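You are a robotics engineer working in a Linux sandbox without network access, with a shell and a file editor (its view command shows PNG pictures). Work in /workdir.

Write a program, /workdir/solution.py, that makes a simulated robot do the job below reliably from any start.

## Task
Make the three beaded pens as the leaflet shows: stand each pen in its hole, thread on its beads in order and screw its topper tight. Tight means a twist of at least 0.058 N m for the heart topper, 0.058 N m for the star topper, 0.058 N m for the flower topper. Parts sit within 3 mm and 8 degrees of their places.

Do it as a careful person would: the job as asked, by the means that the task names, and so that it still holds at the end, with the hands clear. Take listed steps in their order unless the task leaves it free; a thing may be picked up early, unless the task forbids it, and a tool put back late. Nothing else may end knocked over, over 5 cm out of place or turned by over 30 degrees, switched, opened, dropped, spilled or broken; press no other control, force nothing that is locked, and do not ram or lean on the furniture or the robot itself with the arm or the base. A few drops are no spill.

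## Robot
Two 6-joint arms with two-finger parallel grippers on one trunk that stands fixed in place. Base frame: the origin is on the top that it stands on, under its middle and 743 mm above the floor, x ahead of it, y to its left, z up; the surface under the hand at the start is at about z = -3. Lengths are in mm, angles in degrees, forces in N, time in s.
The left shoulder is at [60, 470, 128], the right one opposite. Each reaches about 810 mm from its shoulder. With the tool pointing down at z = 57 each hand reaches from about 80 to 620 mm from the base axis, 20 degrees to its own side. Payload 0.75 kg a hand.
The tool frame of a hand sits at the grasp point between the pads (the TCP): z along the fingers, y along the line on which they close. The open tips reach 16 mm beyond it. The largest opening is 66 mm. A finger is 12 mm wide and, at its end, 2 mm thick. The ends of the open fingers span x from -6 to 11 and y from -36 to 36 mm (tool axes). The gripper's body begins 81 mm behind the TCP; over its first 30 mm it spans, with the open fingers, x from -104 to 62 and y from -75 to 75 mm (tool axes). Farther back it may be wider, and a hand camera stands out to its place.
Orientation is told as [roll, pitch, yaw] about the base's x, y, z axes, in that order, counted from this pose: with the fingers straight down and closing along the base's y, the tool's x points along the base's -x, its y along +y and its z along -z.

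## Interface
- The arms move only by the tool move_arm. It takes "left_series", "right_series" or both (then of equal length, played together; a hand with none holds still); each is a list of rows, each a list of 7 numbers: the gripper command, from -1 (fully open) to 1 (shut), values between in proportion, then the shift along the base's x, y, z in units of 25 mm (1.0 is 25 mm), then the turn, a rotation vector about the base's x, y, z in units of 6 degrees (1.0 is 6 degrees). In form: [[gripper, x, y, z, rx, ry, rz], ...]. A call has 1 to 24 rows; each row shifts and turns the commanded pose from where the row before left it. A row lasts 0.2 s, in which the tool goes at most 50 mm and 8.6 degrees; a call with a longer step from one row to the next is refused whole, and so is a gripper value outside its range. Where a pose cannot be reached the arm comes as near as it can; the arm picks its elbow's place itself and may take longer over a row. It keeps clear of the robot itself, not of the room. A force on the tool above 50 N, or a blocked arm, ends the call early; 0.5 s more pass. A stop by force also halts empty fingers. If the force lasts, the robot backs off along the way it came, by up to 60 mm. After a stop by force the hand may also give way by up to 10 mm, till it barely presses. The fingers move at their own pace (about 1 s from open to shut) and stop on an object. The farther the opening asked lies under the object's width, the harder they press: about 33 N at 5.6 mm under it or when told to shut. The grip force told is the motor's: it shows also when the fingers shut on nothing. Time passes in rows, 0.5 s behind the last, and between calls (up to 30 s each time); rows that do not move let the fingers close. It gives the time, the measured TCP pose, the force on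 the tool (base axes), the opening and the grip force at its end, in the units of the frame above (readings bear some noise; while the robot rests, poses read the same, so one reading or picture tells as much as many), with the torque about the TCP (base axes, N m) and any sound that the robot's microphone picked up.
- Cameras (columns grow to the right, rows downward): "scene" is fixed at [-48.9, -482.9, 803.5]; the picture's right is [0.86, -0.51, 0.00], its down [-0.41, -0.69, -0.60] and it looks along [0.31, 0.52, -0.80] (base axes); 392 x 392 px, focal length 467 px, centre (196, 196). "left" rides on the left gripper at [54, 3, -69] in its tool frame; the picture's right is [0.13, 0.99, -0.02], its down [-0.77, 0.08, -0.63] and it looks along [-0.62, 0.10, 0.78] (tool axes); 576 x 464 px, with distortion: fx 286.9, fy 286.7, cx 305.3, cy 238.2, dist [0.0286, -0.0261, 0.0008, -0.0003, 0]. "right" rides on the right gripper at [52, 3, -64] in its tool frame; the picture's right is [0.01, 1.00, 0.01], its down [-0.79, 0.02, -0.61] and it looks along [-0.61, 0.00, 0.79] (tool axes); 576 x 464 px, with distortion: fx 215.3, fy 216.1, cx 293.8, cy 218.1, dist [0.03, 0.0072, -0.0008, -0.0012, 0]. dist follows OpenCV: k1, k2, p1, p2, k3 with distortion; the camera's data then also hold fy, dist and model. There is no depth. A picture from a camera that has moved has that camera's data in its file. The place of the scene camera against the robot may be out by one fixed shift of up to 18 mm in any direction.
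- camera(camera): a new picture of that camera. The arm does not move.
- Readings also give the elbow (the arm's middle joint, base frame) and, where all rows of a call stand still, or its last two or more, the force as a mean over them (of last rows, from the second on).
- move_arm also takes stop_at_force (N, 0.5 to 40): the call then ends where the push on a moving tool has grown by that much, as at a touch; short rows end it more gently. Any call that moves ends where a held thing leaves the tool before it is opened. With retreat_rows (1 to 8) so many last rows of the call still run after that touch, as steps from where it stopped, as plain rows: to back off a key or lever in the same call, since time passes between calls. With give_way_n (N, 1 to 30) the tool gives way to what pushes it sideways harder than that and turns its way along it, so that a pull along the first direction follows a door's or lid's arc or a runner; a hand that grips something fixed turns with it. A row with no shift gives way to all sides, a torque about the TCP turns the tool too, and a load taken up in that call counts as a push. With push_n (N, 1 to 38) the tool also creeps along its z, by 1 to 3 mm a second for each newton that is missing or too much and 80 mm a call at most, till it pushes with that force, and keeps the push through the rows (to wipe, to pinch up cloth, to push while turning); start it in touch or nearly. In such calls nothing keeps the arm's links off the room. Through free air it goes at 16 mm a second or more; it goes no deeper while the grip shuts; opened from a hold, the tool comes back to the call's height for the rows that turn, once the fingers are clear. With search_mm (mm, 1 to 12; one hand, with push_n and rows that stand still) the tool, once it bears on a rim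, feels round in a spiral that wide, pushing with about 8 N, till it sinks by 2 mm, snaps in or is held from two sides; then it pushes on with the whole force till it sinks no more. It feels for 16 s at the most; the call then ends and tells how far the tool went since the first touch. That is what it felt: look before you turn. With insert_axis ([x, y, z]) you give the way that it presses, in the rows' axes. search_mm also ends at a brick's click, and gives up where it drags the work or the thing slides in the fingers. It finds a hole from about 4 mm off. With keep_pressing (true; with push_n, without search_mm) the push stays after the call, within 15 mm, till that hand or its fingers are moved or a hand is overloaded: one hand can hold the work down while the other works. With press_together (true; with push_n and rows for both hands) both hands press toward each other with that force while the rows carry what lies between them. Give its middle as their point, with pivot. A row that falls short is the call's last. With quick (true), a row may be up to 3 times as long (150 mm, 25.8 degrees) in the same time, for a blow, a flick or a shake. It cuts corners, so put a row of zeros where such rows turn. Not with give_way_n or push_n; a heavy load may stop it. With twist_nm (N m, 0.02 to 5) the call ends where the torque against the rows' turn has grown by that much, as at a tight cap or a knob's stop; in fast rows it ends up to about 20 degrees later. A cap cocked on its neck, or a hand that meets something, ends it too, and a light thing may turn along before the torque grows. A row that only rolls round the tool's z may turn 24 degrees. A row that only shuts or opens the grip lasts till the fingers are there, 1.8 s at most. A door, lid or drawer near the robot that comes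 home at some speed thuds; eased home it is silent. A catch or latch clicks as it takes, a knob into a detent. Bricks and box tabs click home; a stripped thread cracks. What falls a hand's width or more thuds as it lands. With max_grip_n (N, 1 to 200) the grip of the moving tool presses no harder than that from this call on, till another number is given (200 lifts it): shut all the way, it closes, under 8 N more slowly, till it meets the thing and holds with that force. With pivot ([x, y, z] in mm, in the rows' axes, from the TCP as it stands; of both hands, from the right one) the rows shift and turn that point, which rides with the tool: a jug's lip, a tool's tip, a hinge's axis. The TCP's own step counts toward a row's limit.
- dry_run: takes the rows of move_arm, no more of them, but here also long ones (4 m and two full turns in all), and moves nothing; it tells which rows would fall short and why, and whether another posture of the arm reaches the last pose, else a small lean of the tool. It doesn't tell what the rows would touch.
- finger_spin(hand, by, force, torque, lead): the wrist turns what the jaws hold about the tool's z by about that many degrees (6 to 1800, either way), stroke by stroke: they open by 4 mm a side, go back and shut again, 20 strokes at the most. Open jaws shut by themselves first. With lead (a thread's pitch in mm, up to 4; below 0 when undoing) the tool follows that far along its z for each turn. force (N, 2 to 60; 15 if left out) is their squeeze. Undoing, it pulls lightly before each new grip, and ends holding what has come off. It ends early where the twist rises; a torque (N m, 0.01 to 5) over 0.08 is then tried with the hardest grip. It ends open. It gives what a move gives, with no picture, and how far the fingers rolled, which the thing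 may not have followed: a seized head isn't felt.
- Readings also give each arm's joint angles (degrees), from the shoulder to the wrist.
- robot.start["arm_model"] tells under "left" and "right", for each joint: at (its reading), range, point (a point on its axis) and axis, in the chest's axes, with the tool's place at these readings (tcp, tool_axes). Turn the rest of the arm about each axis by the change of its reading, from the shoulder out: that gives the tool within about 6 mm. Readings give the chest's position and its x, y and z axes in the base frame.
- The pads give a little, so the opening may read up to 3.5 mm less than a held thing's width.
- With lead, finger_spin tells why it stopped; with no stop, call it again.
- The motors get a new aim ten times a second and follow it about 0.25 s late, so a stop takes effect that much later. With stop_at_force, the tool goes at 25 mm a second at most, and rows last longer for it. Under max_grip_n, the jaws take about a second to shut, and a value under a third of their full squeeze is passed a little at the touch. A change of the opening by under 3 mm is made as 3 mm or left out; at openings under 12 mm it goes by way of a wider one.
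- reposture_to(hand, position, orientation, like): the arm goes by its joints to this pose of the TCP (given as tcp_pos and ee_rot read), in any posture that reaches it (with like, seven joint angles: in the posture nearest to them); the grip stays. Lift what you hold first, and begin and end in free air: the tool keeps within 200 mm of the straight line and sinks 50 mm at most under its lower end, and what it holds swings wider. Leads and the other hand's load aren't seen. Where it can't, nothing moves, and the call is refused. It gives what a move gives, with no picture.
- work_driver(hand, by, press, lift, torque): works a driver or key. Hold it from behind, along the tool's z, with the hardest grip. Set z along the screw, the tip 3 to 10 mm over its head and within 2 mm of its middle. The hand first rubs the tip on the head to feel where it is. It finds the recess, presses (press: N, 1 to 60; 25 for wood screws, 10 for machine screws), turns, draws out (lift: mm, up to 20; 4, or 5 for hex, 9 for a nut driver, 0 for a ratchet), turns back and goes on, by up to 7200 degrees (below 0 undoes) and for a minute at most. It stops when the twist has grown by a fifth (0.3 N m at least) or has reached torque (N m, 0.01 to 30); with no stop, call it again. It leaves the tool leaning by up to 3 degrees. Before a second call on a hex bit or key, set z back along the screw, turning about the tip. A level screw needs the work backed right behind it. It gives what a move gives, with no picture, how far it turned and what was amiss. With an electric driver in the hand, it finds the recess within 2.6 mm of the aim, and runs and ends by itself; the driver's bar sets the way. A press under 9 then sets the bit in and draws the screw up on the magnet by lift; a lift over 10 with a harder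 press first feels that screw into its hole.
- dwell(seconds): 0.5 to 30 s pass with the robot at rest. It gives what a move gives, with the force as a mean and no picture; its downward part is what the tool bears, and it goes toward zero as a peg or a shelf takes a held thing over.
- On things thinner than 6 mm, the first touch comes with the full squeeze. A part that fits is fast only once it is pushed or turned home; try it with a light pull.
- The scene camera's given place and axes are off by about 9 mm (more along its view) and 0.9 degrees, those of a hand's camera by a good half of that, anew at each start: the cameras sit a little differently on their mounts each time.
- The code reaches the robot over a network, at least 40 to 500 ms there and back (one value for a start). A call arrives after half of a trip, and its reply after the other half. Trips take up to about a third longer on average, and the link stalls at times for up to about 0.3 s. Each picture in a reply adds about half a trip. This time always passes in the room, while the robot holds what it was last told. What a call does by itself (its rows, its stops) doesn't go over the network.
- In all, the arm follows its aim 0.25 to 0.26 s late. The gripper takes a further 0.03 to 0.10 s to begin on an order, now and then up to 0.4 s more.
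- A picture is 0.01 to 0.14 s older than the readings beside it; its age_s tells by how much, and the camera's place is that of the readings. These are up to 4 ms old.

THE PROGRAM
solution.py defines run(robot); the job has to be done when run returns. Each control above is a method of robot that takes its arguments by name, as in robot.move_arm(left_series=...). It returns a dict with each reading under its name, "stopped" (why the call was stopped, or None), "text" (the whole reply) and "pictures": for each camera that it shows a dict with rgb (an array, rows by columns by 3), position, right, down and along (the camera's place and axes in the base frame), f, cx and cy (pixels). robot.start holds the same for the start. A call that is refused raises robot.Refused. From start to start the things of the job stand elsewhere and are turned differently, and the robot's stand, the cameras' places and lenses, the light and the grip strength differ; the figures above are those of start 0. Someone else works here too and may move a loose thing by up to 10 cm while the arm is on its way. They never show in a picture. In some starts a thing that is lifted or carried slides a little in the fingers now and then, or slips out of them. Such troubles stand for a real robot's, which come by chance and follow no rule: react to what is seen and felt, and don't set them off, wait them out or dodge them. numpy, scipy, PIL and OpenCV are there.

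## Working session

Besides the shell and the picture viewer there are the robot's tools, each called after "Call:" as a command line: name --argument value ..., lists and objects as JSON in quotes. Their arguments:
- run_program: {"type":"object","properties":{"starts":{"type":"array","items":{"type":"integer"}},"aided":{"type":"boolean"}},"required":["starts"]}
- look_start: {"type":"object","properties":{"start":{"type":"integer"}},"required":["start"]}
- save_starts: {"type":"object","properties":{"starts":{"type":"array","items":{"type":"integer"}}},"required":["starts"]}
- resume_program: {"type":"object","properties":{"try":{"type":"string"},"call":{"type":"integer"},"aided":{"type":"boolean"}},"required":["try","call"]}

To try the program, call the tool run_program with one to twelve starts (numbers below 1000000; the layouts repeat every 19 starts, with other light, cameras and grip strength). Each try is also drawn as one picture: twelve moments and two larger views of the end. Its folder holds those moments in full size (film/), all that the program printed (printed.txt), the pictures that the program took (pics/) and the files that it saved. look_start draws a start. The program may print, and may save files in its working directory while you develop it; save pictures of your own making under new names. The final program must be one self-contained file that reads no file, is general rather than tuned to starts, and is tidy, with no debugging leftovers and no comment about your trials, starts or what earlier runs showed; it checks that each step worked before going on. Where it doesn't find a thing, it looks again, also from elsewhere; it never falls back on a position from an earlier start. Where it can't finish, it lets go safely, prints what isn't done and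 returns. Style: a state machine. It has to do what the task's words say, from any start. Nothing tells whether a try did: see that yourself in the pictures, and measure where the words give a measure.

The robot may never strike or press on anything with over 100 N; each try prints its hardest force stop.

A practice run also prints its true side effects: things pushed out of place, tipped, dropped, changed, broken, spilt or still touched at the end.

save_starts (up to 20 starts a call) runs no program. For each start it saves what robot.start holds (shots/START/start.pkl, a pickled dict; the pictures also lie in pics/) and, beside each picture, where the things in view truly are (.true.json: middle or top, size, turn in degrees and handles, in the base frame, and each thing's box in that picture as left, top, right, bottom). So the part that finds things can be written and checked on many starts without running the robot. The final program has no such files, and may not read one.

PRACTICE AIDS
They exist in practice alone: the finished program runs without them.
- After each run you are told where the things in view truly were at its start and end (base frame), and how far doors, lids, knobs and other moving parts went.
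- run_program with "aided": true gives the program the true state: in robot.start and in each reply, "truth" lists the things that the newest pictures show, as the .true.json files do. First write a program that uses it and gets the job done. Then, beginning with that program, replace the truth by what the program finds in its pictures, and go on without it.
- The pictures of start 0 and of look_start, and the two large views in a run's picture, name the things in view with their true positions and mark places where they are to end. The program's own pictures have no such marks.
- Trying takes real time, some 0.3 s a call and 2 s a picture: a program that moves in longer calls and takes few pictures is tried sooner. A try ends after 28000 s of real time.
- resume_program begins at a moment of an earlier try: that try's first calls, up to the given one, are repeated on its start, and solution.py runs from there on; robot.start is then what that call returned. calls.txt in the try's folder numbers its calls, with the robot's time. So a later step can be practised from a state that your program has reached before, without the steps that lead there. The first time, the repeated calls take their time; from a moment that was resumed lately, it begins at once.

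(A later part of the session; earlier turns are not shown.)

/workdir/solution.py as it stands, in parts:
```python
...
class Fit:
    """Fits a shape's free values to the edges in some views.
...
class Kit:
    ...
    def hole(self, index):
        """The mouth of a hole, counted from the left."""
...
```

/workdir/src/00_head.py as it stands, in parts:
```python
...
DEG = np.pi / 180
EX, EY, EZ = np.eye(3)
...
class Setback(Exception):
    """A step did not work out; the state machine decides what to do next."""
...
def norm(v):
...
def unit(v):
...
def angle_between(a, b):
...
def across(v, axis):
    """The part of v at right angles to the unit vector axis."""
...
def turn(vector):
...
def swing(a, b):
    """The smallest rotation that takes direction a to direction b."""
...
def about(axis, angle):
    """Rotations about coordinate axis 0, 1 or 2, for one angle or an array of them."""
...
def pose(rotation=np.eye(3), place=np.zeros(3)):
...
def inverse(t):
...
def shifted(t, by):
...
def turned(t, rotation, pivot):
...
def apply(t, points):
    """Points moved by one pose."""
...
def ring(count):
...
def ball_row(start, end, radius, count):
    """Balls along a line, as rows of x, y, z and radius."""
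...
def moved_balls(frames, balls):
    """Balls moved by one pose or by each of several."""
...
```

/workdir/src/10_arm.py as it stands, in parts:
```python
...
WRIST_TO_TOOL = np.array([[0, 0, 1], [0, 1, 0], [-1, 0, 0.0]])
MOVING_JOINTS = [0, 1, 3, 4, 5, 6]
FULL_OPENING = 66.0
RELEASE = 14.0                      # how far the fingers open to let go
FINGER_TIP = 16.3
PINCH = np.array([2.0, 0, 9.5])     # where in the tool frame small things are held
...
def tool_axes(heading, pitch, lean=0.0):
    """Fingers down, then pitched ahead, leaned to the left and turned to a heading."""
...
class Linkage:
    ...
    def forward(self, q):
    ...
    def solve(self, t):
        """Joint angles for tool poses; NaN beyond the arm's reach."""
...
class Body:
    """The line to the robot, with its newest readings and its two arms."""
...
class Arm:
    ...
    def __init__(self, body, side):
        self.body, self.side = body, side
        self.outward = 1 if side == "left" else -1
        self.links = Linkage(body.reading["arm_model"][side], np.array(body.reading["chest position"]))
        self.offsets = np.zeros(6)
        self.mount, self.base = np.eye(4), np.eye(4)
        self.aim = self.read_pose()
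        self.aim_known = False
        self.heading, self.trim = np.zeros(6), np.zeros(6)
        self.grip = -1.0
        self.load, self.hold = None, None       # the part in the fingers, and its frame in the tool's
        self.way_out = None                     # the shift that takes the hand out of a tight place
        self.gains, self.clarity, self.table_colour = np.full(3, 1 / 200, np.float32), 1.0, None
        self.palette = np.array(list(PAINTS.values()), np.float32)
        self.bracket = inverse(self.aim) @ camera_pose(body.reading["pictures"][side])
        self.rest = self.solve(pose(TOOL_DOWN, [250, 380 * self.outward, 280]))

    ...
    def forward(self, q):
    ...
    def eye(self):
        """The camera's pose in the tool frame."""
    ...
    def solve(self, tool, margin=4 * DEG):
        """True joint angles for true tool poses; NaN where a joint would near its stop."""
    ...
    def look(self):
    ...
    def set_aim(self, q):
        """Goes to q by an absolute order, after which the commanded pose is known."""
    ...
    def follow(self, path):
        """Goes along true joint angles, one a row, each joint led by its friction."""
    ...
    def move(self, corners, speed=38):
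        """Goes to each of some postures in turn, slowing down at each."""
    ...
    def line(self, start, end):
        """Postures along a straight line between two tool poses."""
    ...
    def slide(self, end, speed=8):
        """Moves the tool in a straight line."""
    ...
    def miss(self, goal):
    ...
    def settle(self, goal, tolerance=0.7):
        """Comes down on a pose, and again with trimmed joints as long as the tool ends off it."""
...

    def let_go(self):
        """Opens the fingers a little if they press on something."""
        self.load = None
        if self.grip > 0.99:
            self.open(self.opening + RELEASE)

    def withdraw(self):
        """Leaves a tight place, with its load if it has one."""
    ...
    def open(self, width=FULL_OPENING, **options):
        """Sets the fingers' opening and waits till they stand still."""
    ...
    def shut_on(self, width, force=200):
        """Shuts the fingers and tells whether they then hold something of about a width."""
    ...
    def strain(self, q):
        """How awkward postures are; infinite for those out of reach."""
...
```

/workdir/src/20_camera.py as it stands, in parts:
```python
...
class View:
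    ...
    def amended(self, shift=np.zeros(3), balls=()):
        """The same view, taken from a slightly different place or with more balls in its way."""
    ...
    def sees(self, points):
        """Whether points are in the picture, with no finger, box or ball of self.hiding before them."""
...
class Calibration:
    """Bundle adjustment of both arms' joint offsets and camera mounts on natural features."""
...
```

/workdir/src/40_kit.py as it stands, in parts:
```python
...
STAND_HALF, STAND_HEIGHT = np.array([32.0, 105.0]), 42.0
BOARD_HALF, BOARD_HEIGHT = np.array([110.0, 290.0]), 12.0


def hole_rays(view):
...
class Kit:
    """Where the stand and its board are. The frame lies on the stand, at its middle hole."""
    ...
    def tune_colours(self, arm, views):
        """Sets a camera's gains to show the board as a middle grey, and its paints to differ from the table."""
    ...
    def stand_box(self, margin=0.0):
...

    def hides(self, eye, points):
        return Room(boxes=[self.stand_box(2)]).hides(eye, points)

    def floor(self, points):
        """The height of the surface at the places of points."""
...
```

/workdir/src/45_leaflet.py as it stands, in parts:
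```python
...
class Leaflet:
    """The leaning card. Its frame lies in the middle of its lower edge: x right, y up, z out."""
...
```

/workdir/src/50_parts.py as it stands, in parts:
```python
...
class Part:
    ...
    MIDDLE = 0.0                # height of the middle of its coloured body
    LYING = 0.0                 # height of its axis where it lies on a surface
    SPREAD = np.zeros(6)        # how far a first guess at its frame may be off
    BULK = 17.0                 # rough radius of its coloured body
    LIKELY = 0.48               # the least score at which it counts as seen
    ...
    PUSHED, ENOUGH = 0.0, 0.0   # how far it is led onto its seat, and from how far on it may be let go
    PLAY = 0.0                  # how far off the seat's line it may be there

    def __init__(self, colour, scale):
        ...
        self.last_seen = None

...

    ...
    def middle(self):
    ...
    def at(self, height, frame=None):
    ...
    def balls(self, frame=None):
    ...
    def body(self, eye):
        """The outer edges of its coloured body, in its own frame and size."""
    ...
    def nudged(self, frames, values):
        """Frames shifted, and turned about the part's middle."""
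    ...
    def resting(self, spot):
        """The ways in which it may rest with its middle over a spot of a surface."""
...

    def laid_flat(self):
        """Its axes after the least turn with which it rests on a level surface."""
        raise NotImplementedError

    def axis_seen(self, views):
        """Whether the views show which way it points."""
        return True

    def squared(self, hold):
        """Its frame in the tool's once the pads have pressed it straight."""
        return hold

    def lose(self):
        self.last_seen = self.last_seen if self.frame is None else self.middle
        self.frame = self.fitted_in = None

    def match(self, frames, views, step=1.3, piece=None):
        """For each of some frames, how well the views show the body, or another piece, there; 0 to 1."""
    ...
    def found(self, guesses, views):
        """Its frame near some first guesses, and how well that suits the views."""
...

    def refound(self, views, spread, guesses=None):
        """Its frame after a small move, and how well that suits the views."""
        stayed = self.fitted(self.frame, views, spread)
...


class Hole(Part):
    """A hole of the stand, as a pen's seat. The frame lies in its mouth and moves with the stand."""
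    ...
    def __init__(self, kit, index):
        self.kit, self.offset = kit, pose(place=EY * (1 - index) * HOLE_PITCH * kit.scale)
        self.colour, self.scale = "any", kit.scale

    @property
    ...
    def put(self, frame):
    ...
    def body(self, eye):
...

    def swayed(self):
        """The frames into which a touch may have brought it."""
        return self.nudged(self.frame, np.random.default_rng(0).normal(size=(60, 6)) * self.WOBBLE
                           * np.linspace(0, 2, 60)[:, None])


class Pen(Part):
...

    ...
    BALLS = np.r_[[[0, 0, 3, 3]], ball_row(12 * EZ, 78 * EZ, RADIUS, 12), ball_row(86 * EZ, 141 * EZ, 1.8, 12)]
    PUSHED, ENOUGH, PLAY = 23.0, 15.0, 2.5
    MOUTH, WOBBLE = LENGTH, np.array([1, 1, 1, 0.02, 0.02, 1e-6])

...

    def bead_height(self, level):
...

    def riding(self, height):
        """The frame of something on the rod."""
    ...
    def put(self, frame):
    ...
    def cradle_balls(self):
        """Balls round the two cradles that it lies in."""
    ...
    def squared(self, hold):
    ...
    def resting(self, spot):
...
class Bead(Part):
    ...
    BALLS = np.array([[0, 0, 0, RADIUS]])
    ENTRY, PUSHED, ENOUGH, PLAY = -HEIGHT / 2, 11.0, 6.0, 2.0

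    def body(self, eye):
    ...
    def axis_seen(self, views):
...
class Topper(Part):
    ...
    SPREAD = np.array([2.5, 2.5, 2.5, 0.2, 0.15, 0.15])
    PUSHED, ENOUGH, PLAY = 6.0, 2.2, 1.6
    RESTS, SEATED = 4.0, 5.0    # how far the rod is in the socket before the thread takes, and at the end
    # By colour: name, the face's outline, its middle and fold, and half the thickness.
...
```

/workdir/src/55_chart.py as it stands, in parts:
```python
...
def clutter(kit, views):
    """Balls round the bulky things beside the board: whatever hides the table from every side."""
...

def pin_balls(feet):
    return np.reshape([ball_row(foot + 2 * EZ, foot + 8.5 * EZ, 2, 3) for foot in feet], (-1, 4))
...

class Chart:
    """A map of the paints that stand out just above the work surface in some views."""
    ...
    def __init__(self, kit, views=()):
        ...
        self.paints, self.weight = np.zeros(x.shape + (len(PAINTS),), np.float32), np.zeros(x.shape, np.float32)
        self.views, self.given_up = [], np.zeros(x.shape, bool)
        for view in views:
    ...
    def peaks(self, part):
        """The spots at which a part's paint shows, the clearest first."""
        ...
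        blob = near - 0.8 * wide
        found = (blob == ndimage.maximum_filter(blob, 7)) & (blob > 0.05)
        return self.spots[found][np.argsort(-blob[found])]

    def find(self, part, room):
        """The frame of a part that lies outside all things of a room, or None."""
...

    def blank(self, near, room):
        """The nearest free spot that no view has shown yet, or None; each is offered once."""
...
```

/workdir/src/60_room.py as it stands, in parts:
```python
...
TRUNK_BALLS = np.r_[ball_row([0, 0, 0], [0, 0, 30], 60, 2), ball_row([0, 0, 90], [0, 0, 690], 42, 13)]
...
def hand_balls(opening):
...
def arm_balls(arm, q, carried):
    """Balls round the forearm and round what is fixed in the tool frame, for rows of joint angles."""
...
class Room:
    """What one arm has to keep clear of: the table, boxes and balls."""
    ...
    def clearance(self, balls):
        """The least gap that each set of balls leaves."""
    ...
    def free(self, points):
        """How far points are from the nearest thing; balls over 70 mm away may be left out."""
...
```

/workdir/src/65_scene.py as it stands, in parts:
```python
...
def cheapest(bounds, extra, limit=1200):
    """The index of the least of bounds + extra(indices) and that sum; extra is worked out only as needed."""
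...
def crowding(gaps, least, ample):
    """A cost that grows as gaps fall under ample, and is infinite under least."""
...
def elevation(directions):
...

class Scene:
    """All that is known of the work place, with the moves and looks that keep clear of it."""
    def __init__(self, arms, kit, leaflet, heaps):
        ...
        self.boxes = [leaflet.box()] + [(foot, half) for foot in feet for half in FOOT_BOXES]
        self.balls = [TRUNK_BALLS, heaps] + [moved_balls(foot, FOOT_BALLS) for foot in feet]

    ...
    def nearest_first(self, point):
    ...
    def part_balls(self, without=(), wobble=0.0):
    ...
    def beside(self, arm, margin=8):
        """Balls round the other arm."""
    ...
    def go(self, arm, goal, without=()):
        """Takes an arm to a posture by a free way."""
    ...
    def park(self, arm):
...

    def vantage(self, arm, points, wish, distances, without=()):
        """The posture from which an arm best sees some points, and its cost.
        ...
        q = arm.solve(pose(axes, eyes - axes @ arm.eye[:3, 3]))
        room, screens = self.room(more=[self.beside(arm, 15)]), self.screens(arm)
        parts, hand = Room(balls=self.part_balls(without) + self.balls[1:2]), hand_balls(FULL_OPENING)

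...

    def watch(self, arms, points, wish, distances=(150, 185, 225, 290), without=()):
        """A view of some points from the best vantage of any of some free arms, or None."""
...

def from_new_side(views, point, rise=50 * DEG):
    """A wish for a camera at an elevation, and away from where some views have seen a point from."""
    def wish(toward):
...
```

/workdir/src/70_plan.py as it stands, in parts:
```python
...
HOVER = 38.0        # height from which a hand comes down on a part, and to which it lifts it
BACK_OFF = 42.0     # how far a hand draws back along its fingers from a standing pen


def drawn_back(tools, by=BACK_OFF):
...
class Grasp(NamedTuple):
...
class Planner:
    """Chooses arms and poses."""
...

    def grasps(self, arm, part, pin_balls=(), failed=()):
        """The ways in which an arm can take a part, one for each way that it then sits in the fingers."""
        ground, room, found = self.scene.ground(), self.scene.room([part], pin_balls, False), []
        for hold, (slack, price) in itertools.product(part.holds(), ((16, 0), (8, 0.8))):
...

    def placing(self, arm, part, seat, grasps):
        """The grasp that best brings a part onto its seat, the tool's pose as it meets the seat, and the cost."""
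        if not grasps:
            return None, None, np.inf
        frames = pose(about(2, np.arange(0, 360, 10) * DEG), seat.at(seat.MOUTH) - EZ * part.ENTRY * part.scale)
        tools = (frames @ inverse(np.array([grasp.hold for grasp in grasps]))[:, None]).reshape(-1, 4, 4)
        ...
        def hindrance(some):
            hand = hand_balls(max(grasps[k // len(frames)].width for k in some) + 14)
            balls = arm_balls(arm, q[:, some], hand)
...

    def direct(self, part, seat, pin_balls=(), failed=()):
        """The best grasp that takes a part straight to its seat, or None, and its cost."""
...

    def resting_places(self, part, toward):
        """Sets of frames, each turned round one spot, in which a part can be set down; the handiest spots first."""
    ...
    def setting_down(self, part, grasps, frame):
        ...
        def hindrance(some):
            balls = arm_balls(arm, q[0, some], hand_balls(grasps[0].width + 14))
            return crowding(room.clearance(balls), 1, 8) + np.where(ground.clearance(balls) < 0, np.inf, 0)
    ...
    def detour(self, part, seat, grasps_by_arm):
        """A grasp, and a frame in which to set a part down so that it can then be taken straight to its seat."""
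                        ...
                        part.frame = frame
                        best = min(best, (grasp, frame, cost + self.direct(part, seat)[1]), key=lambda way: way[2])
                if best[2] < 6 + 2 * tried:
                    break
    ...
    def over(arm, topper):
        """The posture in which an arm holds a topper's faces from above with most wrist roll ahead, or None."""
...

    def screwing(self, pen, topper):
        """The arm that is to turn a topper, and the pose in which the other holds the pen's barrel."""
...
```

View /workdir/tmp/m.png

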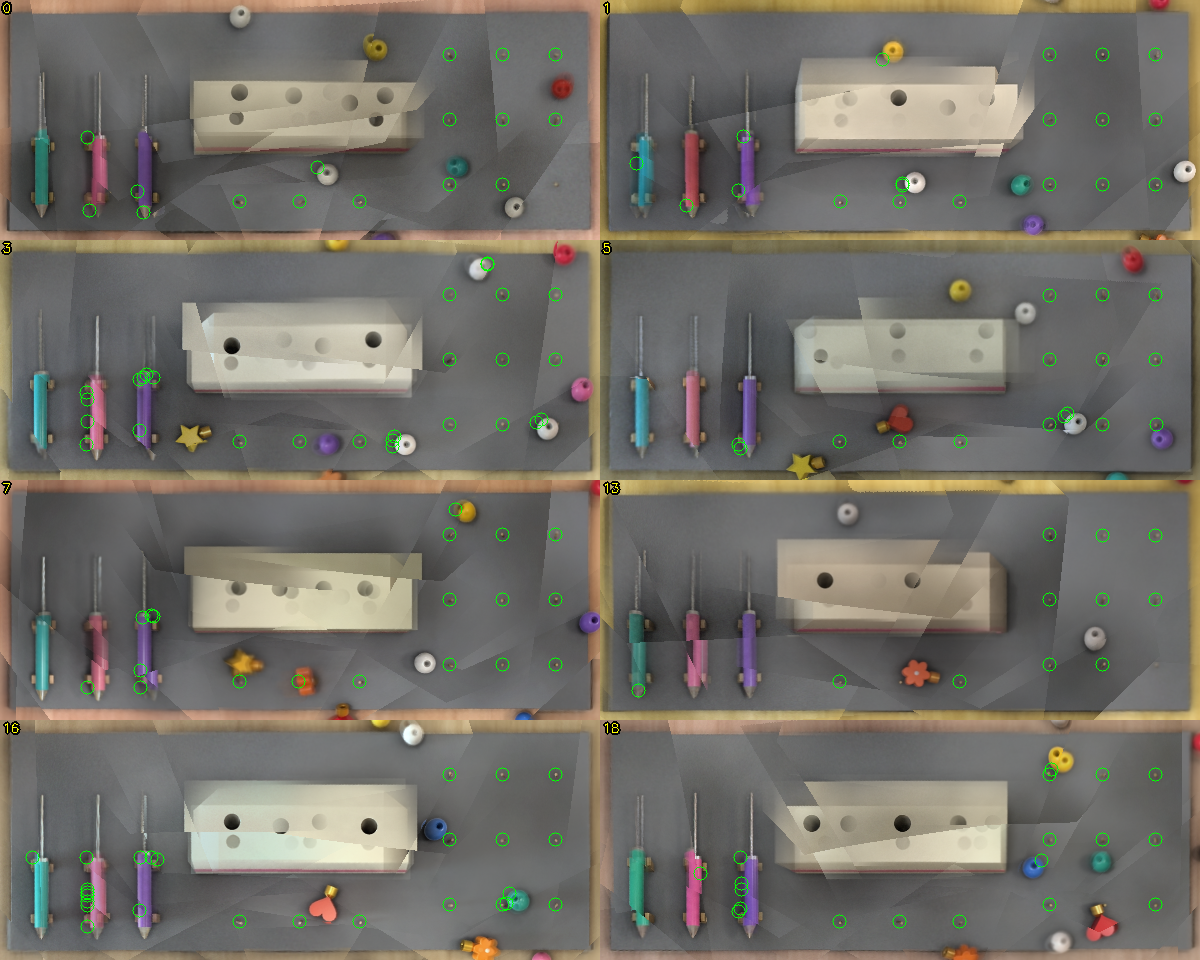

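```bash
cd /workdir && cat > tools/ed.py <<'E'
def sub(p,old,new,count=1):
    p='/workdir/src/'+p if '/' not in p else p
    s=open(p).read(); assert old in s,(p,old); open(p,'w').write(s.replace(old,new,count))
def between(p,a,b,new):
    p='/workdir/src/'+p if '/' not in p else p
    s=open(p).read(); i=s.index(a); j=s.index(b,i) if b else len(s); open(p,'w').write(s[:i]+new+s[j:])
E
rm tools/t_pins.py
python3 - <<'E'
exec(open('/workdir/tools/ed.py').read())
between('55_chart.py','def pin_balls','class Chart','')
sub('40_kit.py','''BOARD_HALF, BOARD_HEIGHT = np.array([110.0, 290.0]), 12.0
''','''BOARD_HALF, BOARD_HEIGHT = np.array([110.0, 290.0]), 12.0
BOARD_PINS = [*itertools.product((-65, 0, 65), (-150, -203, -256)), *itertools.product((-82,), (-60, 0, 60))]
''')
sub('40_kit.py','''    def hides(self, eye, points):''','''    def pin_balls(self):
        pins = np.concatenate([ball_row([x, y, 2], [x, y, 8.5], 1.6, 3) for x, y in BOARD_PINS])
        return moved_balls(self.board_frame, pins * self.scale)

    def hides(self, eye, points):''')
p='70_plan.py'
sub(p,'def grasps(self, arm, part, pin_balls=(), failed=()):','def grasps(self, arm, part, failed=()):')
sub(p,'self.scene.room([part], pin_balls, False), []','self.scene.room([part], ground=False), []')
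between(p,'    def direct(self','    def resting_places','''    def direct(self, part, seat, failed=()):
        """The best grasp that takes a part straight to its seat, or None, and its cost."""
        choices = [self.placing(part, seat, self.grasps(arm, part, failed)) for arm in self.scene.arms]
        return min(choices, key=lambda choice: choice[2])[::2]

''')
sub(p,'''    def placing(self, arm, part, seat, grasps):
        """The grasp that best brings a part onto its seat, the tool's pose as it meets the seat, and the cost."""
        if not grasps:
            return None, None, np.inf
''','''    def placing(self, part, seat, grasps):
        """Of one arm's grasps the best one to fit a part, the tool's pose as it meets the seat, and the cost."""
        if not grasps:
            return None, None, np.inf
        arm = grasps[0].arm
''')
sub(p,'for k in some) + 14)','for k in some) + RELEASE)')
sub(p,'grasps[0].width + 14','grasps[0].width + RELEASE')
sub(p,'''                        best = min(best, (grasp, frame, cost + self.direct(part, seat)[1]), key=lambda way: way[2])
''','''                        cost += min(self.direct(part, seat)[1], 50)
                        best = min(best, (grasp, frame, cost), key=lambda way: way[2])
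''')
between(p,'    def screwing(self',None,'''    def turners(self, topper):
        """The arms that can turn a topper, the nearest first."""
        return [arm for arm in self.scene.nearest_first(topper.middle) if self.over(arm, topper) is not None]

    def screwing(self, pen, topper):
        """The arm that is to turn a topper, and the pose in which the other holds the pen's barrel."""
        headings, pitches, rolls, heights, depths = np.array(list(itertools.product(
            np.arange(0, 360, 4) * DEG, np.arange(54, 97, 7) * DEG, (0, np.pi), (20, 28), (3, 0)))).T
        axes = tool_axes(headings, pitches) @ about(2, rolls)
        tools = pose(axes, pen.at(Hole.DEPTH + heights[:, None]) - axes @ PINCH + axes[..., 2] * depths[:, None])
        for turner in self.turners(topper):
            holder = self.scene.other(turner)
            swept = arm_balls(turner, self.over(turner, topper) + np.outer(np.arange(0, 360, 30) * DEG, ROLL), hand_balls(46))
            room = self.scene.room([pen], [swept[swept[..., 3] > 8] + [0, 0, 0, 8]])
            q = holder.solve(np.array([tools, drawn_back(tools)]))
            costs = 0.6 * holder.strain(q).max(0) - 0.1 * depths + np.where(np.ptp(q, axis=0).max(-1) < 0.6, 0, np.inf)
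            best, _ = cheapest(costs, lambda some: crowding(
                room.clearance(arm_balls(holder, q[:, some], hand_balls(BARREL_OPENING))).min(0), -1.5, 10), 3000)
            if best is not None:
                return turner, tools[best]
        raise Setback(f"the hands find no room to tighten the {topper}")

''')
sub(p,'''from a standing pen
''','''from a standing pen
BARREL_OPENING = 27.0
''')
sub('10_arm.py','MOVING_JOINTS = [0, 1, 3, 4, 5, 6]\n','MOVING_JOINTS = [0, 1, 3, 4, 5, 6]\nROLL = np.eye(6)[5]\n')
p='65_scene.py'
sub(p,'self.balls = [TRUNK_BALLS, heaps] +','self.heaps = heaps\n        self.balls = [TRUNK_BALLS, heaps, kit.pin_balls()] +')
sub(p,'def vantage(self, arm, points, wish, distances, without=()):','def vantage(self, arm, points, wish, distances, without, more):')
sub(p,'self.room(more=[self.beside(arm, 15)])','self.room(more=[self.beside(arm, 15), *more])')
sub(p,'self.part_balls(without) + self.balls[1:2]','[*self.part_balls(without), self.heaps]')
between(p,'    def watch(self','def from_new_side','''    def turn_to(self, arms, points, wish, distances=(150, 185, 225, 290), without=(), more=()):
        """Takes the best placed of some free arms to a vantage on some points. Returns that arm, or None."""
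        arm, (q, _) = min(((arm, self.vantage(arm, points, wish, distances, without, more)) for arm in arms),
                          key=lambda choice: choice[1][1])
        if q is None:
            return None
        self.go(arm, q)
        if arm.opening < FULL_OPENING - 8:
            arm.open()
        return arm

    def new_view(self, points, views=(), wish=rising(50), **options):
        """A view of some points from another side than that of some views."""
        def apart(toward):
            angles = [angle_between(toward, view.place - points.mean(0)) for view in views]
            return wish(toward) + 4 * sum(np.exp(-(angle / (45 * DEG)) ** 2) for angle in angles)

        arm = self.turn_to([arm for arm in self.arms if not arm.load and arm.way_out is None], points, apart, **options)
        if arm is None:
            raise Setback("no hand can get a view")
        return self.look(arm)

    def two_views(self, points, **options):
        first = self.new_view(points, **options)
        return [first, self.new_view(points, [first], **options)]

''')
between(p,'def from_new_side',None,'')
sub(p,'''class Scene:''','''def rising(degrees):
    """A wish for a camera at an elevation."""
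    return lambda toward: 3 * np.abs(elevation(toward) - degrees * DEG)


class Scene:''')
p='50_parts.py'
sub(p,'''    def axis_seen(self, views):
        """Whether the views show which way it points."""
        return True
''','''    def axis_seen(self, views):
        """Whether the views show which way it points."""
        return True

    def aspect(self, toward):
        """How poorly a camera in each of some directions would show how it lies."""
        return rising(50)(toward)

    def seated(self, seat):
        """The frames that it may have on a seat."""
        raise NotImplementedError
''')
sub(p,'''    def refound(self, views, spread, guesses=None):
        frame, score = super()''','''    def aspect(self, toward):
        return 0.6 * rising(45)(toward) + 3 * np.maximum(0.75 - np.abs(toward @ self.axis), 0)

    def seated(self, pen):
        return pen.riding(np.arange(pen.bead_height(len(pen.beads)), pen.LENGTH + 10, 3)[:, None])

    def refound(self, views, spread, guesses=None):
        frame, score = super()''')
sub(p,'''    def swayed(self):
        """The ways in which it may lean in its hole."""
        leans = np.array(list(itertools.product(np.linspace(-3, 3, 11) * DEG, repeat=2)))
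        half = pose(place=-EZ * Hole.DEPTH / 2 * self.scale)
        return self.fitted_in.frame @ half @ pose(turn(np.c_[leans, 0 * leans[:, 0]])) @ half
''','''    def seated(self, hole):
        leans = np.array(list(itertools.product(np.linspace(-3, 3, 11) * DEG, repeat=2)))
        half = pose(place=-EZ * Hole.DEPTH / 2 * self.scale)
        return hole.frame @ half @ pose(turn(np.c_[leans, 0 * leans[:, 0]])) @ half

    def swayed(self):
        """The ways in which it may lean in its hole."""
        return self.seated(self.fitted_in)
''')
sub(p,'''    def laid_flat(self):
        face = self.frame[:3, 1]''','''    def seated(self, pen):
        return pen.riding(pen.LENGTH - self.RESTS) @ pose(about(2, np.arange(0, 180, 10) * DEG))

    def laid_flat(self):
        face = self.frame[:3, 1]''')
E
cat > src/75_hands.py <<'E'

# --------------------------------------------------------------------------- handling parts

def checked_from_above(scene, arm, part):
    """Refits a part to the picture of the hand that is about to grip it; it must not have moved."""
    view = scene.look(arm).amended(balls=scene.part_balls([part]))
    outline = part.outline(part.frame, view, [part.body])
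    if view.sees(outline.points[outline.seen]).mean() > 0.4:
        def slid(values):
            return shifted(turned(part.frame, about(2, values[2]), part.middle), [*values[:2], 0])

        fit = Fit([view], lambda values, view: part.outline(slid(values), view), [0.7, 0.7, 0.02], (4, 2.5, 1.5))
        if fit.share < 0.3 or norm(fit.values[:2]) > 3:
            raise Setback(f"the {part} is no longer where it was")
        part.frame = slid(fit.values)


def pick_up(scene, part, grasp):
    arm = grasp.arm
    scene.park(scene.other(arm))
    arm.open(grasp.opening)
    scene.go(arm, arm.solve(shifted(grasp.tool, HOVER * EZ)))
    before = part.frame
    checked_from_above(scene, arm, part)
    frame = part.frame @ inverse(before) @ grasp.frame
    tool = shifted(grasp.tool, part.middle - part.at(part.MIDDLE, before))
    arm.way_out = HOVER * EZ
    arm.settle(tool, 1.1)
    if arm.miss(tool) > 3:
        raise Setback(f"the fingers do not get down to the {part}")
    if not arm.shut_on(grasp.width, part.GRIP):
        raise Setback(f"the fingers have missed the {part}")
    hold = inverse(arm.tool) @ frame
    pinched = apply(hold @ inverse(grasp.hold), PINCH)
    arm.load, arm.hold, arm.held_width = part, part.squared(shifted(hold, -EY * pinched[1])), arm.opening
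    arm.withdraw()
    arm.check_load()


def present_grasp(arm):
    return Grasp(arm, arm.tool @ arm.hold, arm.hold, arm.opening, arm.opening, 0.0)


class Fitting:
    """Brings the part in one hand onto its seat while the other hand's camera looks on."""

    START, GATE = 14.0, 2.5     # heights over the seat at which the part is lined up and at which its aim is checked

    def __init__(self, scene, arm, seat):
        self.scene, self.arm, self.part, self.seat, self.watcher = scene, arm, arm.load, seat, None

    def run(self, tool):
        arm, part = self.arm, self.part
        self.scene.park(self.scene.other(arm))
        self.scene.go(arm, arm.solve(shifted(tool, 20 * EZ)))
        self.place_watcher(tool)
        self.gauge()
        arm.way_out = (part.PUSHED + self.START) * EZ
        for _ in range(5):
            arm.slide(self.lined_up(-self.START, True))
            arm.settle(self.lined_up(-self.GATE))
            if self.gauge()[1] > 1.1 or self.slant() > part.SLANT:
                continue
            arm.slide(self.lined_up(part.PUSHED), 2)
            depth, aside = self.gauge()
            if depth > part.ENOUGH and aside < part.PLAY:
                arm.slide(arm.tool)
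                arm.load, arm.way_out = None, -BACK_OFF * arm.tool[:3, 2]
                return arm.withdraw()
            arm.slide(shifted(arm.tool, (max(depth, 0) + self.START) * EZ))
        raise Setback(f"the {part} does not go onto its seat")

    def place_watcher(self, tool):
        arm, part, seat = self.arm, self.part, self.seat
        mouth = seat.at(seat.MOUTH)
        own_side = unit(across(apply(tool, arm.eye[:3, 3]) - mouth, EZ))
        deep = shifted(tool, -part.PUSHED * EZ)
        swept = arm_balls(arm, arm.solve(np.array([deep, drawn_back(deep)])), hand_balls(arm.opening + RELEASE))
        self.watcher = self.scene.turn_to(
            [self.scene.other(arm)], mouth + np.outer(part.WATCHED, EZ),
            lambda toward: rising(part.WATCHED_FROM)(toward) + 5 * (unit(across(toward, EZ)) @ own_side) ** 2,
            without=[seat], more=swept + [0, 0, 0, 8])

    def gauge(self):
        """Refits part and seat to new pictures. Returns how deep the part is on the seat and how far off its line."""
        arm, part, seat = self.arm, self.part, self.seat
        views = sighted_load(self.scene, arm, self.watcher)
        views = [view.amended(balls=[part.balls(), *self.scene.part_balls([seat, *seat.beads])]) for view in views]
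        frame, score = seat.refound(views, seat.WOBBLE, seat.swayed())
        if score < 0.3:
            raise Setback(f"the {seat} is not where it was")
        seat.put(frame)
        entry = part.at(part.ENTRY) - seat.at(seat.MOUTH)
        return -entry @ seat.axis, norm(across(entry, seat.axis))

    def slant(self):
        return angle_between(self.arm.tool[:3, :3] @ self.arm.hold[:3, 2], self.seat.axis)

    def lined_up(self, depth, upright=False):
        """The tool's pose with the part at a depth on the seat's line, turned along that line if upright."""
        part, seat = self.part, self.seat
        axes = (self.arm.tool @ self.arm.hold)[:3, :3]
        if upright and self.slant() > 15 * DEG:
            raise Setback(f"the {part} has turned in the fingers")
        if upright and self.slant() > part.SLANT / 3:
            axes = swing(axes[:, 2], seat.axis) @ axes
        entry = seat.at(seat.MOUTH) - depth * seat.axis
        return pose(axes, entry - axes[:, 2] * part.ENTRY * part.scale) @ inverse(self.arm.hold)


def sighted_load(scene, arm, watcher):
    """Refits the part in a hand to the pictures of that hand and of a watching one, which are returned in agreement."""
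    arm.check_load()
    part, own = arm.load, scene.look(arm)
    views = [own, scene.look(watcher)] if watcher else [own]
    part.frame = arm.tool @ arm.hold
    frame, score = part.refound(views, part.SPREAD / 2, arm.tool @ slipped(arm.hold))
    if score < 0.3:
        raise Setback(f"the {part} is not to be seen in the fingers")

    def outline(values, view):
        return part.outline(part.nudged(frame, values), view).shifted(values[6:] * (view is not own))

    values = Fit(views, outline, [*part.SPREAD / 4, 0.7, 0.7, 0.7], (3, 2, 1.5)).values
    part.frame = part.nudged(frame, values)
    arm.hold = inverse(arm.tool) @ part.frame
    return [view.amended(-values[6:] * (view is not own)) for view in views]


def slipped(hold):
    """The ways in which a part may sit after it has slid between the pads."""
    x, z, angles = np.array(list(itertools.product(np.arange(-6, 7, 3), np.arange(-6, 7, 3), np.arange(-24, 25, 4)))).T
    return pose(about(1, angles * DEG), PINCH + np.c_[x, 0 * x, z]) @ shifted(hold, -PINCH)


class Turning:
    """One hand over a topper, turning it by its faces."""

    OPENING, STROKE = 44.0, np.pi
    TIGHT = 0.1             # N m over the wrist's own friction: well above what is asked
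    CLUTCH = (17, 25, 200)  # the holding hand's grips in N, tried in turn; the barrel slips in them before the thread suffers

    def __init__(self, scene, arm, topper):
        self.arm, self.topper, self.sign = arm, topper, arm.links.signs[5]
        arm.open(self.OPENING)
        scene.go(arm, arm.solve(shifted(arm.forward(self.posture()), 0.8 * HOVER * EZ)))
        checked_from_above(scene, arm, topper)
        self.q = self.posture()
        arm.way_out = 0.8 * HOVER * EZ
        arm.settle(arm.forward(self.q))
        if arm.miss(arm.forward(self.q)) > 3:
            raise Setback(f"the fingers do not get down round the {topper}")

    def posture(self):
        q = Planner.over(self.arm, self.topper)
        if q is None:
            raise Setback(f"the {self.arm.side} arm cannot reach over the {self.topper}")
        return q

    def room_ahead(self):
        """How far the wrist can still roll clockwise."""
        return self.arm.links.high[5] - 5 * DEG - self.sign * (self.q - self.arm.offsets)[5]

    def roll(self, angle, press=0.0):
        """Rolls the wrist clockwise, leaning on the topper as if to push it down by press, and tells the twist."""
        arm = self.arm
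        lean = np.nan_to_num(arm.solve(arm.forward(self.q) @ pose(place=press * EZ), 0) - self.q)
        shares = np.linspace(0, 1, int(abs(angle) / (8 * DEG)) + 2)
        arm.follow(self.q + lean + np.outer(shares, self.sign * angle * ROLL))
        self.q = self.q + self.sign * angle * ROLL
        return arm.twist

    def grip(self):
        if not self.arm.shut_on(2 * self.topper.LYING * self.topper.scale):
            raise Setback(f"the fingers have missed the {self.topper}")

    def regrip(self):
        self.arm.open(self.OPENING)
        self.roll(-self.STROKE)
        self.grip()

    def tighten(self, holder, pen):
        """Turns stroke by stroke till the twist shows that the topper is tight."""
        if self.room_ahead() < self.STROKE:
            self.grip()
            self.roll(self.room_ahead(), 1.0)
            self.arm.open(self.OPENING)
            self.roll(-self.STROKE)
        friction = np.mean([self.roll(self.STROKE / 10) for _ in range(10)])
        twists = []
        for force, strokes in zip(self.CLUTCH, (15, 3, 3)):
            if not holder.shut_on(2 * pen.RADIUS * pen.scale, force):
                raise Setback(f"the fingers have lost the {pen}")
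            for _ in range(strokes):
                self.regrip()
                for _ in range(5):
                    twists.append(self.roll(self.STROKE / 5, 1.0) - friction)
                    if len(twists) > 3 and np.median(twists[-4:]) > self.TIGHT:
                        return np.median(twists[-4:])
        raise Setback(f"the {self.topper} does not get tight")

    def face(self, front):
        """Turns the topper, and its pen with it, till its faces look to the front."""
        angle = off_front(self.arm.tool[:3, 1], front)
        if abs(self.q[5] - self.arm.offsets[5] + self.sign * angle) > self.arm.links.high[5] - 5 * DEG:
            angle -= np.copysign(np.pi, angle)
        self.roll(angle)


def off_front(normal, front):
    """The least clockwise turn, seen from above, that lays a face's normal along the line of front."""
    return (np.arctan2(np.cross(front, normal)[2], front @ normal) + np.pi / 2) % np.pi - np.pi / 2

E
cat > src/80_job.py <<'E'

# --------------------------------------------------------------------------- the job

# Where the left hand looks round from: x, y, z and heading, pitch and lean in degrees. The right hand mirrors it.
LOOKOUTS = np.array([
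    (250, 350, 250, 0, -10, 0), (390, 330, 280, 0, -3, 0), (400, 170, 285, 0, -5, -15), (370, 30, 265, 0, -3, -30),
    (290, 40, 200, 0, 15, -20), (290, 70, 200, -20, 50, 0), (260, 150, 200, -40, 20, 0), (200, 60, 210, 0, -15, -10),
    (150, 220, 210, 10, -18, 0), (250, 200, 130, -50, 0, 0), (310, 200, 150, -90, 10, 0), (300, 100, 150, -70, 35, 0),
    (330, 50, 140, -5, 30, -10), (290, 100, 150, 25, 10, -15), (280, 250, 170, -30, 30, 20)], float)


class State(Enum):
    SURVEY = auto()         # calibrate the arms, find the stand and the leaflet
    READ = auto()           # read the colours off the leaflet
    INVENTORY = auto()      # find the parts
    CHOOSE = auto()         # pick the next step
    LOCATE = auto()         # look closely at the part
    SEEK = auto()           # search for a part that is not where it was
    TAKE = auto()
    SET_DOWN = auto()       # lay the part where it can be taken better
    FIT = auto()
    CHECK = auto()          # see that the part sits in its place
    TIGHTEN = auto()
    FACE = auto()           # see that the topper looks to the front
    RECOVER = auto()        # get the hands clear after a setback
    FINISH = auto()
    DONE = auto()


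class Build:
    """One pen in the making."""

    KINDS = (Pen, Bead, Bead, Bead, Topper)
    PATIENCE = 14       # setbacks in one step after which the pen is left as it is

    def __init__(self, hole, colours):
        self.hole, self.colours, self.parts = hole, colours, []
        self.tight = self.facing = False
        self.setbacks = 0

    @property
    def pen(self):
        return self.parts[0]

    @property
    def seat(self):
        return self.pen if self.parts else self.hole

    @property
    def complete(self):
        return len(self.parts) == len(self.KINDS)

    def needs(self, part):
        level = len(self.parts)
        return not part.fitted_in and isinstance(part, self.KINDS[level]) and part.colour == self.colours[level]

    def add(self, part):
        part.fitted_in = self.seat
        self.parts.append(part)
        self.pen.beads = self.parts[1:4]
        self.pen.put(self.pen.frame)

    def left_to_do(self):
        names = [str(kind(colour, 1.0)) for kind, colour in zip(self.KINDS, self.colours)]
        return ([f"fit the {name}" for name in names[len(self.parts):]] + [f"tighten the {names[-1]}"] * (not self.tight)
                + [f"turn the {names[-1]} to the front"] * (not self.facing))


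class Job:
    """The state machine. Each state is the method of its name, which returns the next state."""

    def __init__(self, robot):
        self.body = Body(robot)
        self.arms = self.body.arms
        self.calibration = Calibration(self.arms)
        self.scene = self.planner = None
        self.builds, self.build, self.part = [], None, None
        self.tried_tools, self.detours, self.surveys = [], 0, 0

    def run(self, state=State.SURVEY):
        while state is not State.DONE:
            try:
                state = getattr(self, state.name.lower())()
            except (Setback, ValueError, cv2.error) as setback:
                print(f"{state.name.lower()}: {setback}")
                state = self.after_setback()

    def after_setback(self):
        if not self.build:
            return State.SURVEY if self.surveys < 3 else State.FINISH
        self.build.setbacks += 1
        return State.RECOVER if self.build.setbacks < Build.PATIENCE + 6 else State.FINISH

    @property
    def carrier(self):
        return next((arm for arm in self.arms if arm.load), None)

    def survey(self):
        elsewhere = self.surveys * np.array([-20, 25, 25, 0, 8, 0])
        self.surveys += 1
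        for arm in self.arms:
            arm.set_aim(arm.rest)
        for arm in self.arms:
            for lookout in (LOOKOUTS + elsewhere) * np.resize([1, arm.outward], 6):
                q = arm.solve(pose(tool_axes(*lookout[3:] * DEG), lookout[:3]))
                if np.isfinite(q).all():
                    arm.move([q])
                    self.calibration.add(arm.look())
            arm.move([arm.rest])
        self.calibration.solve()
        views = self.calibration.views
        kit = Kit(views)
        levelling = kit.level()
        for arm in self.arms:
            arm.base = levelling @ arm.base
        for view in views:
            view.locate()
            view.hiding = Room(boxes=[kit.stand_box(-1.5)])
        for arm in self.arms:
            kit.tune_colours(arm, views)
        self.scene = Scene(self.arms, kit, Leaflet(apply(levelling, self.calibration.points), kit), clutter(kit, views))
        self.planner = Planner(self.scene)
        return State.READ

    def read(self):
        scene, leaflet = self.scene, self.scene.leaflet
        recipe = leaflet.read(self.calibration.views)
        if not recipe:
            points = apply(leaflet.frame, np.c_[leaflet.FINISHED[:, 2], np.full(3, 15)])
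            closer = scene.two_views(points, wish=lambda toward: 5 * angle_between(toward, leaflet.frame[:3, 2]))
            recipe = leaflet.read(self.calibration.views + closer, 24 * DEG)
        if not recipe:
            raise Setback("the leaflet's colours are not clear")
        self.builds = [Build(Hole(scene.kit, index), colours) for index, colours in enumerate(recipe)]
        return State.INVENTORY

    def inventory(self):
        scene, kit = self.scene, self.scene.kit
        chart = Chart(kit, self.calibration.views)
        for kind, colours in ((Pen, PEN_COLOURS), (Bead, BEAD_COLOURS), (Topper, TOPPER_COLOURS)):
            for part in [kind(colour, kit.scale) for colour in colours]:
                part.frame, part.last_seen = chart.find(part, scene.room()), kit.frame[:3, 3]
                scene.parts.append(part)
                if kind is Pen and part.frame is not None and part.middle[2] > kit.board + 10:
                    scene.balls.append(part.cradle_balls())
        return State.CHOOSE

    def choose(self):
        """Takes the leaflet's steps in their order, each for all three pens; a loose topper is tightened at once."""
        builds = [build for build in self.builds[::-1] if build.left_to_do() and build.setbacks < Build.PATIENCE]
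        if not builds:
            return State.FINISH
        build = self.build = min(builds, key=lambda build: (build.tight or not build.complete, len(build.parts)))
        if build.complete:
            self.part = build.parts[-1]
            return State.FACE if build.tight else State.TIGHTEN
        spares = sorted(filter(build.needs, self.scene.parts),
                        key=lambda part: np.inf if part.frame is None else norm(part.middle - build.hole.middle))
        self.part = spares[build.setbacks // 5 % len(spares)]
        return State.SEEK if self.part.frame is None else State.LOCATE

    def locate(self):
        scene, part = self.scene, self.part
        points = part.middle + part.BULK * np.r_[0.7 * ring(4), [0.5 * EZ]]
        views = scene.two_views(points, wish=part.aspect, without=[part])
        for rise in (30, 30, 45, 25, None):
            frame, score = part.refound([view.amended(balls=scene.part_balls([part])) for view in views], part.SPREAD)
            if score < part.LIKELY - 0.06:
                part.lose()
                raise Setback(f"the {part} is no longer where it was")
            part.frame = frame
            if part.axis_seen(views) or not rise:
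                break
            views.append(scene.new_view(points, views, rising(rise), without=[part]))
        scene.refresh_near(part, views)
        return State.TAKE

    def seek(self):
        scene, part = self.scene, self.part
        chart = Chart(scene.kit)
        spot = np.append(part.last_seen[:2], scene.kit.floor(part.last_seen))
        while spot is not None and len(chart.views) < 40:
            arm = scene.turn_to(self.arms, spot[None] + 10 * EZ, rising(65), (260, 210, 320))
            if arm:
                chart.add(scene.look(arm))
                glimpse = chart.find(part, scene.room(), 0.4)
                if glimpse is not None:
                    point = part.at(part.MIDDLE, glimpse)
                    part.frame = Chart(scene.kit, scene.two_views(point[None])).find(part, scene.room())
                    if part.frame is not None:
                        return State.LOCATE
                    chart.rule_out(point)
            spot = chart.blank(part.last_seen, scene.room())
        self.build.setbacks += 4
        raise Setback(f"the {part} is nowhere to be seen")

    def take(self):
        part, seat, planner = self.part, self.build.seat, self.planner
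        grasp, cost = planner.direct(part, seat, self.tried_tools)
        then = State.FIT
        if cost > 6 + 3 * (self.detours + len(self.tried_tools)):
            other = planner.detour(part, seat, [planner.grasps(arm, part, self.tried_tools) for arm in self.arms])[0]
            grasp, then = (other, State.SET_DOWN) if other else (grasp, then)
        if not grasp:
            raise Setback(f"no hand can get at the {part}")
        self.tried_tools.append(grasp.tool)
        pick_up(self.scene, part, grasp)
        self.tried_tools = []
        return then

    def set_down(self):
        scene, arm, part = self.scene, self.carrier, self.part
        self.detours += 1
        self.build.setbacks += 1
        scene.park(scene.other(arm))
        part.frame = arm.tool @ arm.hold
        frame = self.planner.detour(part, self.build.seat, [[present_grasp(arm)]])[1]
        if frame is None:
            raise Setback(f"there is no place to set the {part} down")
        tool = frame @ inverse(arm.hold)
        scene.go(arm, arm.solve(shifted(tool, HOVER * EZ)))
        arm.way_out = HOVER * EZ
        arm.slide(tool, 4)
        arm.check_load()
        arm.load, part.frame = None, frame
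        arm.withdraw()
        return State.CHOOSE

    def fit(self):
        arm, seat = self.carrier, self.build.seat
        tool = self.planner.placing(self.part, seat, [present_grasp(arm)])[1]
        if tool is None:
            return State.SET_DOWN
        Fitting(self.scene, arm, seat).run(tool)
        return State.CHECK

    def seen_on_seat(self):
        """Looks at the pen in the making and refits it. Tells whether the part at hand is on it."""
        scene, build, part, seat = self.scene, self.build, self.part, self.build.seat
        part.frame = part.seated(seat)[0]
        views = scene.two_views(part.middle + np.outer([-20, 0, 20], EZ), wish=rising(28), without=[part, *build.parts])
        for thing, own in ((build.hole, []), (seat, build.parts[:4]))[:1 + bool(build.parts)]:
            frame, score = thing.refound([view.amended(balls=scene.part_balls(own)) for view in views],
                                         thing.WOBBLE, thing.swayed())
            if score < 0.3:
                raise Setback(f"the {thing} is not where it was")
            thing.put(frame)
        views = [view.amended(balls=scene.part_balls([part, seat])) for view in views]
        part.frame, score = part.refound(views, part.SPREAD / 2, part.seated(seat))
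        off = part.at(part.ENTRY) - seat.at(seat.MOUTH)
        return score > 0.4 and norm(across(part.middle - seat.at(seat.MOUTH), seat.axis)) < 6

    def check(self):
        build, part = self.build, self.part
        if not self.seen_on_seat():
            part.lose()
            raise Setback(f"the {part} is not in its place")
        build.add(part)
        if not build.complete:
            build.setbacks = 0
        self.detours = 0
        return State.CHOOSE

    def tighten(self):
        scene, build, pen, topper = self.scene, self.build, self.build.pen, self.part
        turner, tool = self.planner.screwing(pen, topper)
        holder = scene.other(turner)
        scene.park(turner)
        holder.open(BARREL_OPENING)
        scene.go(holder, holder.solve(drawn_back(tool)))
        holder.way_out = -BACK_OFF * tool[:3, 2]
        holder.slide(tool, 4)
        if not holder.shut_on(2 * pen.RADIUS * pen.scale, Turning.CLUTCH[0]):
            raise Setback(f"the fingers have missed the {pen}")
        if not self.seen_on_seat():
            build.parts.pop().lose()
            raise Setback(f"the {topper} has come off")
        turning = Turning(scene, turner, topper)
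        twist = turning.tighten(holder, pen)
        print(f"the {topper} is tight at {twist:.2f} N m")
        build.tight, build.setbacks = True, 0
        holder.withdraw()
        turning.face(scene.kit.frame[:3, 0])
        turner.withdraw()
        scene.park(turner)
        return State.CHOOSE

    def face(self):
        scene, build, topper = self.scene, self.build, self.part
        if not self.seen_on_seat():
            raise Setback(f"the {topper} is not in its place")
        build.facing = abs(off_front(topper.frame[:3, 1], scene.kit.frame[:3, 0])) < 4 * DEG
        if not build.facing:
            build.setbacks += 3
            for arm in self.planner.turners(topper)[:1]:
                scene.park(scene.other(arm))
                turning = Turning(scene, arm, topper)
                turning.grip()
                turning.face(scene.kit.frame[:3, 0])
                arm.withdraw()
        return State.CHOOSE

    def recover(self):
        arm, build = self.carrier, self.build
        dropped = arm and not arm.has_load()
        if dropped:
            arm.load, self.part.frame = None, arm.tool @ arm.hold
            self.part.lose()
        for each in self.arms:
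            each.withdraw()
        if dropped:
            return State.CHECK if norm(across(self.part.last_seen - build.hole.middle, EZ)) < 20 else State.SEEK
        if arm:
            return State.FIT if build.setbacks % 3 and build.setbacks < Build.PATIENCE else State.SET_DOWN
        return State.CHOOSE

    def finish(self):
        for arm in self.arms:
            try:
                arm.withdraw()
                arm.let_go()
                if self.scene:
                    self.scene.park(arm)
            except Setback as setback:
                print(f"finish: {setback}")
        left = [task for build in self.builds for task in build.left_to_do()] if self.builds else ["all three pens"]
        print(f"not done: {', '.join(left)}" if left else "all three pens are done")
        return State.DONE


def run(robot):
    Job(robot).run()
E
python3 - <<'E'
exec(open('/workdir/tools/ed.py').read())
p='10_arm.py'
sub(p,'''        self.way_out = None  ''','''        self.held_width = 0.0
        self.way_out = None  ''')
sub(p,'''    def let_go(self):''','''    def has_load(self):
        self.open(0)
        return self.opening > 0.6 * self.held_width

    def check_load(self):
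        if self.opening < 0.6 * self.held_width:
            raise Setback(f"the {self.load} has slipped out of the fingers")

    def let_go(self):''')
p='50_parts.py'
sub(p,'''    PLAY = 0.0                  # how far off the seat's line it may be there
''','''    PLAY, SLANT = 0.0, 0.0      # how far off the seat's line and direction it may be there
    WATCHED, WATCHED_FROM = (), 0   # heights over the seat's mouth to watch meanwhile, and the elevation to do so from
    GRIP = 200                  # the most squeeze in N with which it is carried
''')
sub(p,'    PUSHED, ENOUGH, PLAY = 23.0, 15.0, 2.5\n','    PUSHED, ENOUGH, PLAY, SLANT = 23.0, 15.0, 2.5, 3 * DEG\n    WATCHED, WATCHED_FROM = (3, 15, 30, 45), 28\n')
sub(p,'    ENTRY, PUSHED, ENOUGH, PLAY = -HEIGHT / 2, 11.0, 6.0, 2.0\n','    ENTRY, PUSHED, ENOUGH, PLAY, SLANT = -HEIGHT / 2, 11.0, 6.0, 2.0, 9 * DEG\n    WATCHED, WATCHED_FROM = (-30, -15, 0, 8), 35\n')
sub(p,'    PUSHED, ENOUGH, PLAY = 6.0, 2.2, 1.6\n','    PUSHED, ENOUGH, PLAY, SLANT = 6.0, 2.2, 1.6, 5 * DEG\n    WATCHED, WATCHED_FROM = (-3, 3, 10), 18\n')
sub(p,'''        self.colour, self.scale = "any", kit.scale
''','''        self.colour, self.scale, self.beads = "any", kit.scale, []

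    def __str__(self):
        return "stand"
''')
p='55_chart.py'
between(p,'    def find(self','    def blank','''    def find(self, part, room, least=None):
        """The frame of a part that lies outside all things of a room and scores at least so much, or None."""
        spots = self.peaks(part)
        best, best_score = None, least or part.LIKELY
        for spot in spots[room.free(spots + 9 * EZ) > 3][:14]:
            frame, score = part.found(part.resting(spot), self.views)
            if score > best_score and room.free(part.at(part.MIDDLE, frame)) > 3:
                best, best_score = frame, score
            if best_score > part.LIKELY + 0.15:
                break
        return best

    def rule_out(self, point):
        self.ruled_out |= norm(self.spots[..., :2] - point[:2]) < 20

''')
sub(p,'self.views, self.given_up = [], np.zeros(x.shape, bool)','self.views, self.given_up, self.ruled_out = [], np.zeros(x.shape, bool), np.zeros(x.shape, bool)')
sub(p,'& (blob > 0.05)','& (blob > 0.05) & ~self.ruled_out')
s=open('/workdir/src/65_scene.py').read().rstrip('\n')+'''

    def refresh_near(self, part, views):
        """Looks among some views for the loose neighbours of a part that are not where they were."""
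        chart = None
        for other in self.parts:
            if other is part or other.fitted_in or other.frame is not None and (
                    norm(other.middle - part.middle) > 150 or other.match(other.frame, views, 2.2) > 0.3):
                continue
            chart = chart or Chart(self.kit, views)
            frame = chart.find(other, self.room([other]), other.LIKELY + 0.1)
            other.frame = other.frame if frame is None else frame

'''
open('/workdir/src/65_scene.py','w').write(s)
E
cat runs/020_start0/calls.txt | head -8; ls runs/020_start0/pics | head -5
```

```text
1 1.9 s reposture_to
2 3.4 s reposture_to
3 4.8 s move_arm
4 8.1 s move_arm
5 10.5 s move_arm
6 10.6 s camera
7 12.1 s move_arm
8 14.8 s move_arm
371_right.json
371_right.png
391_right.json
391_right.png
411_right.json
```

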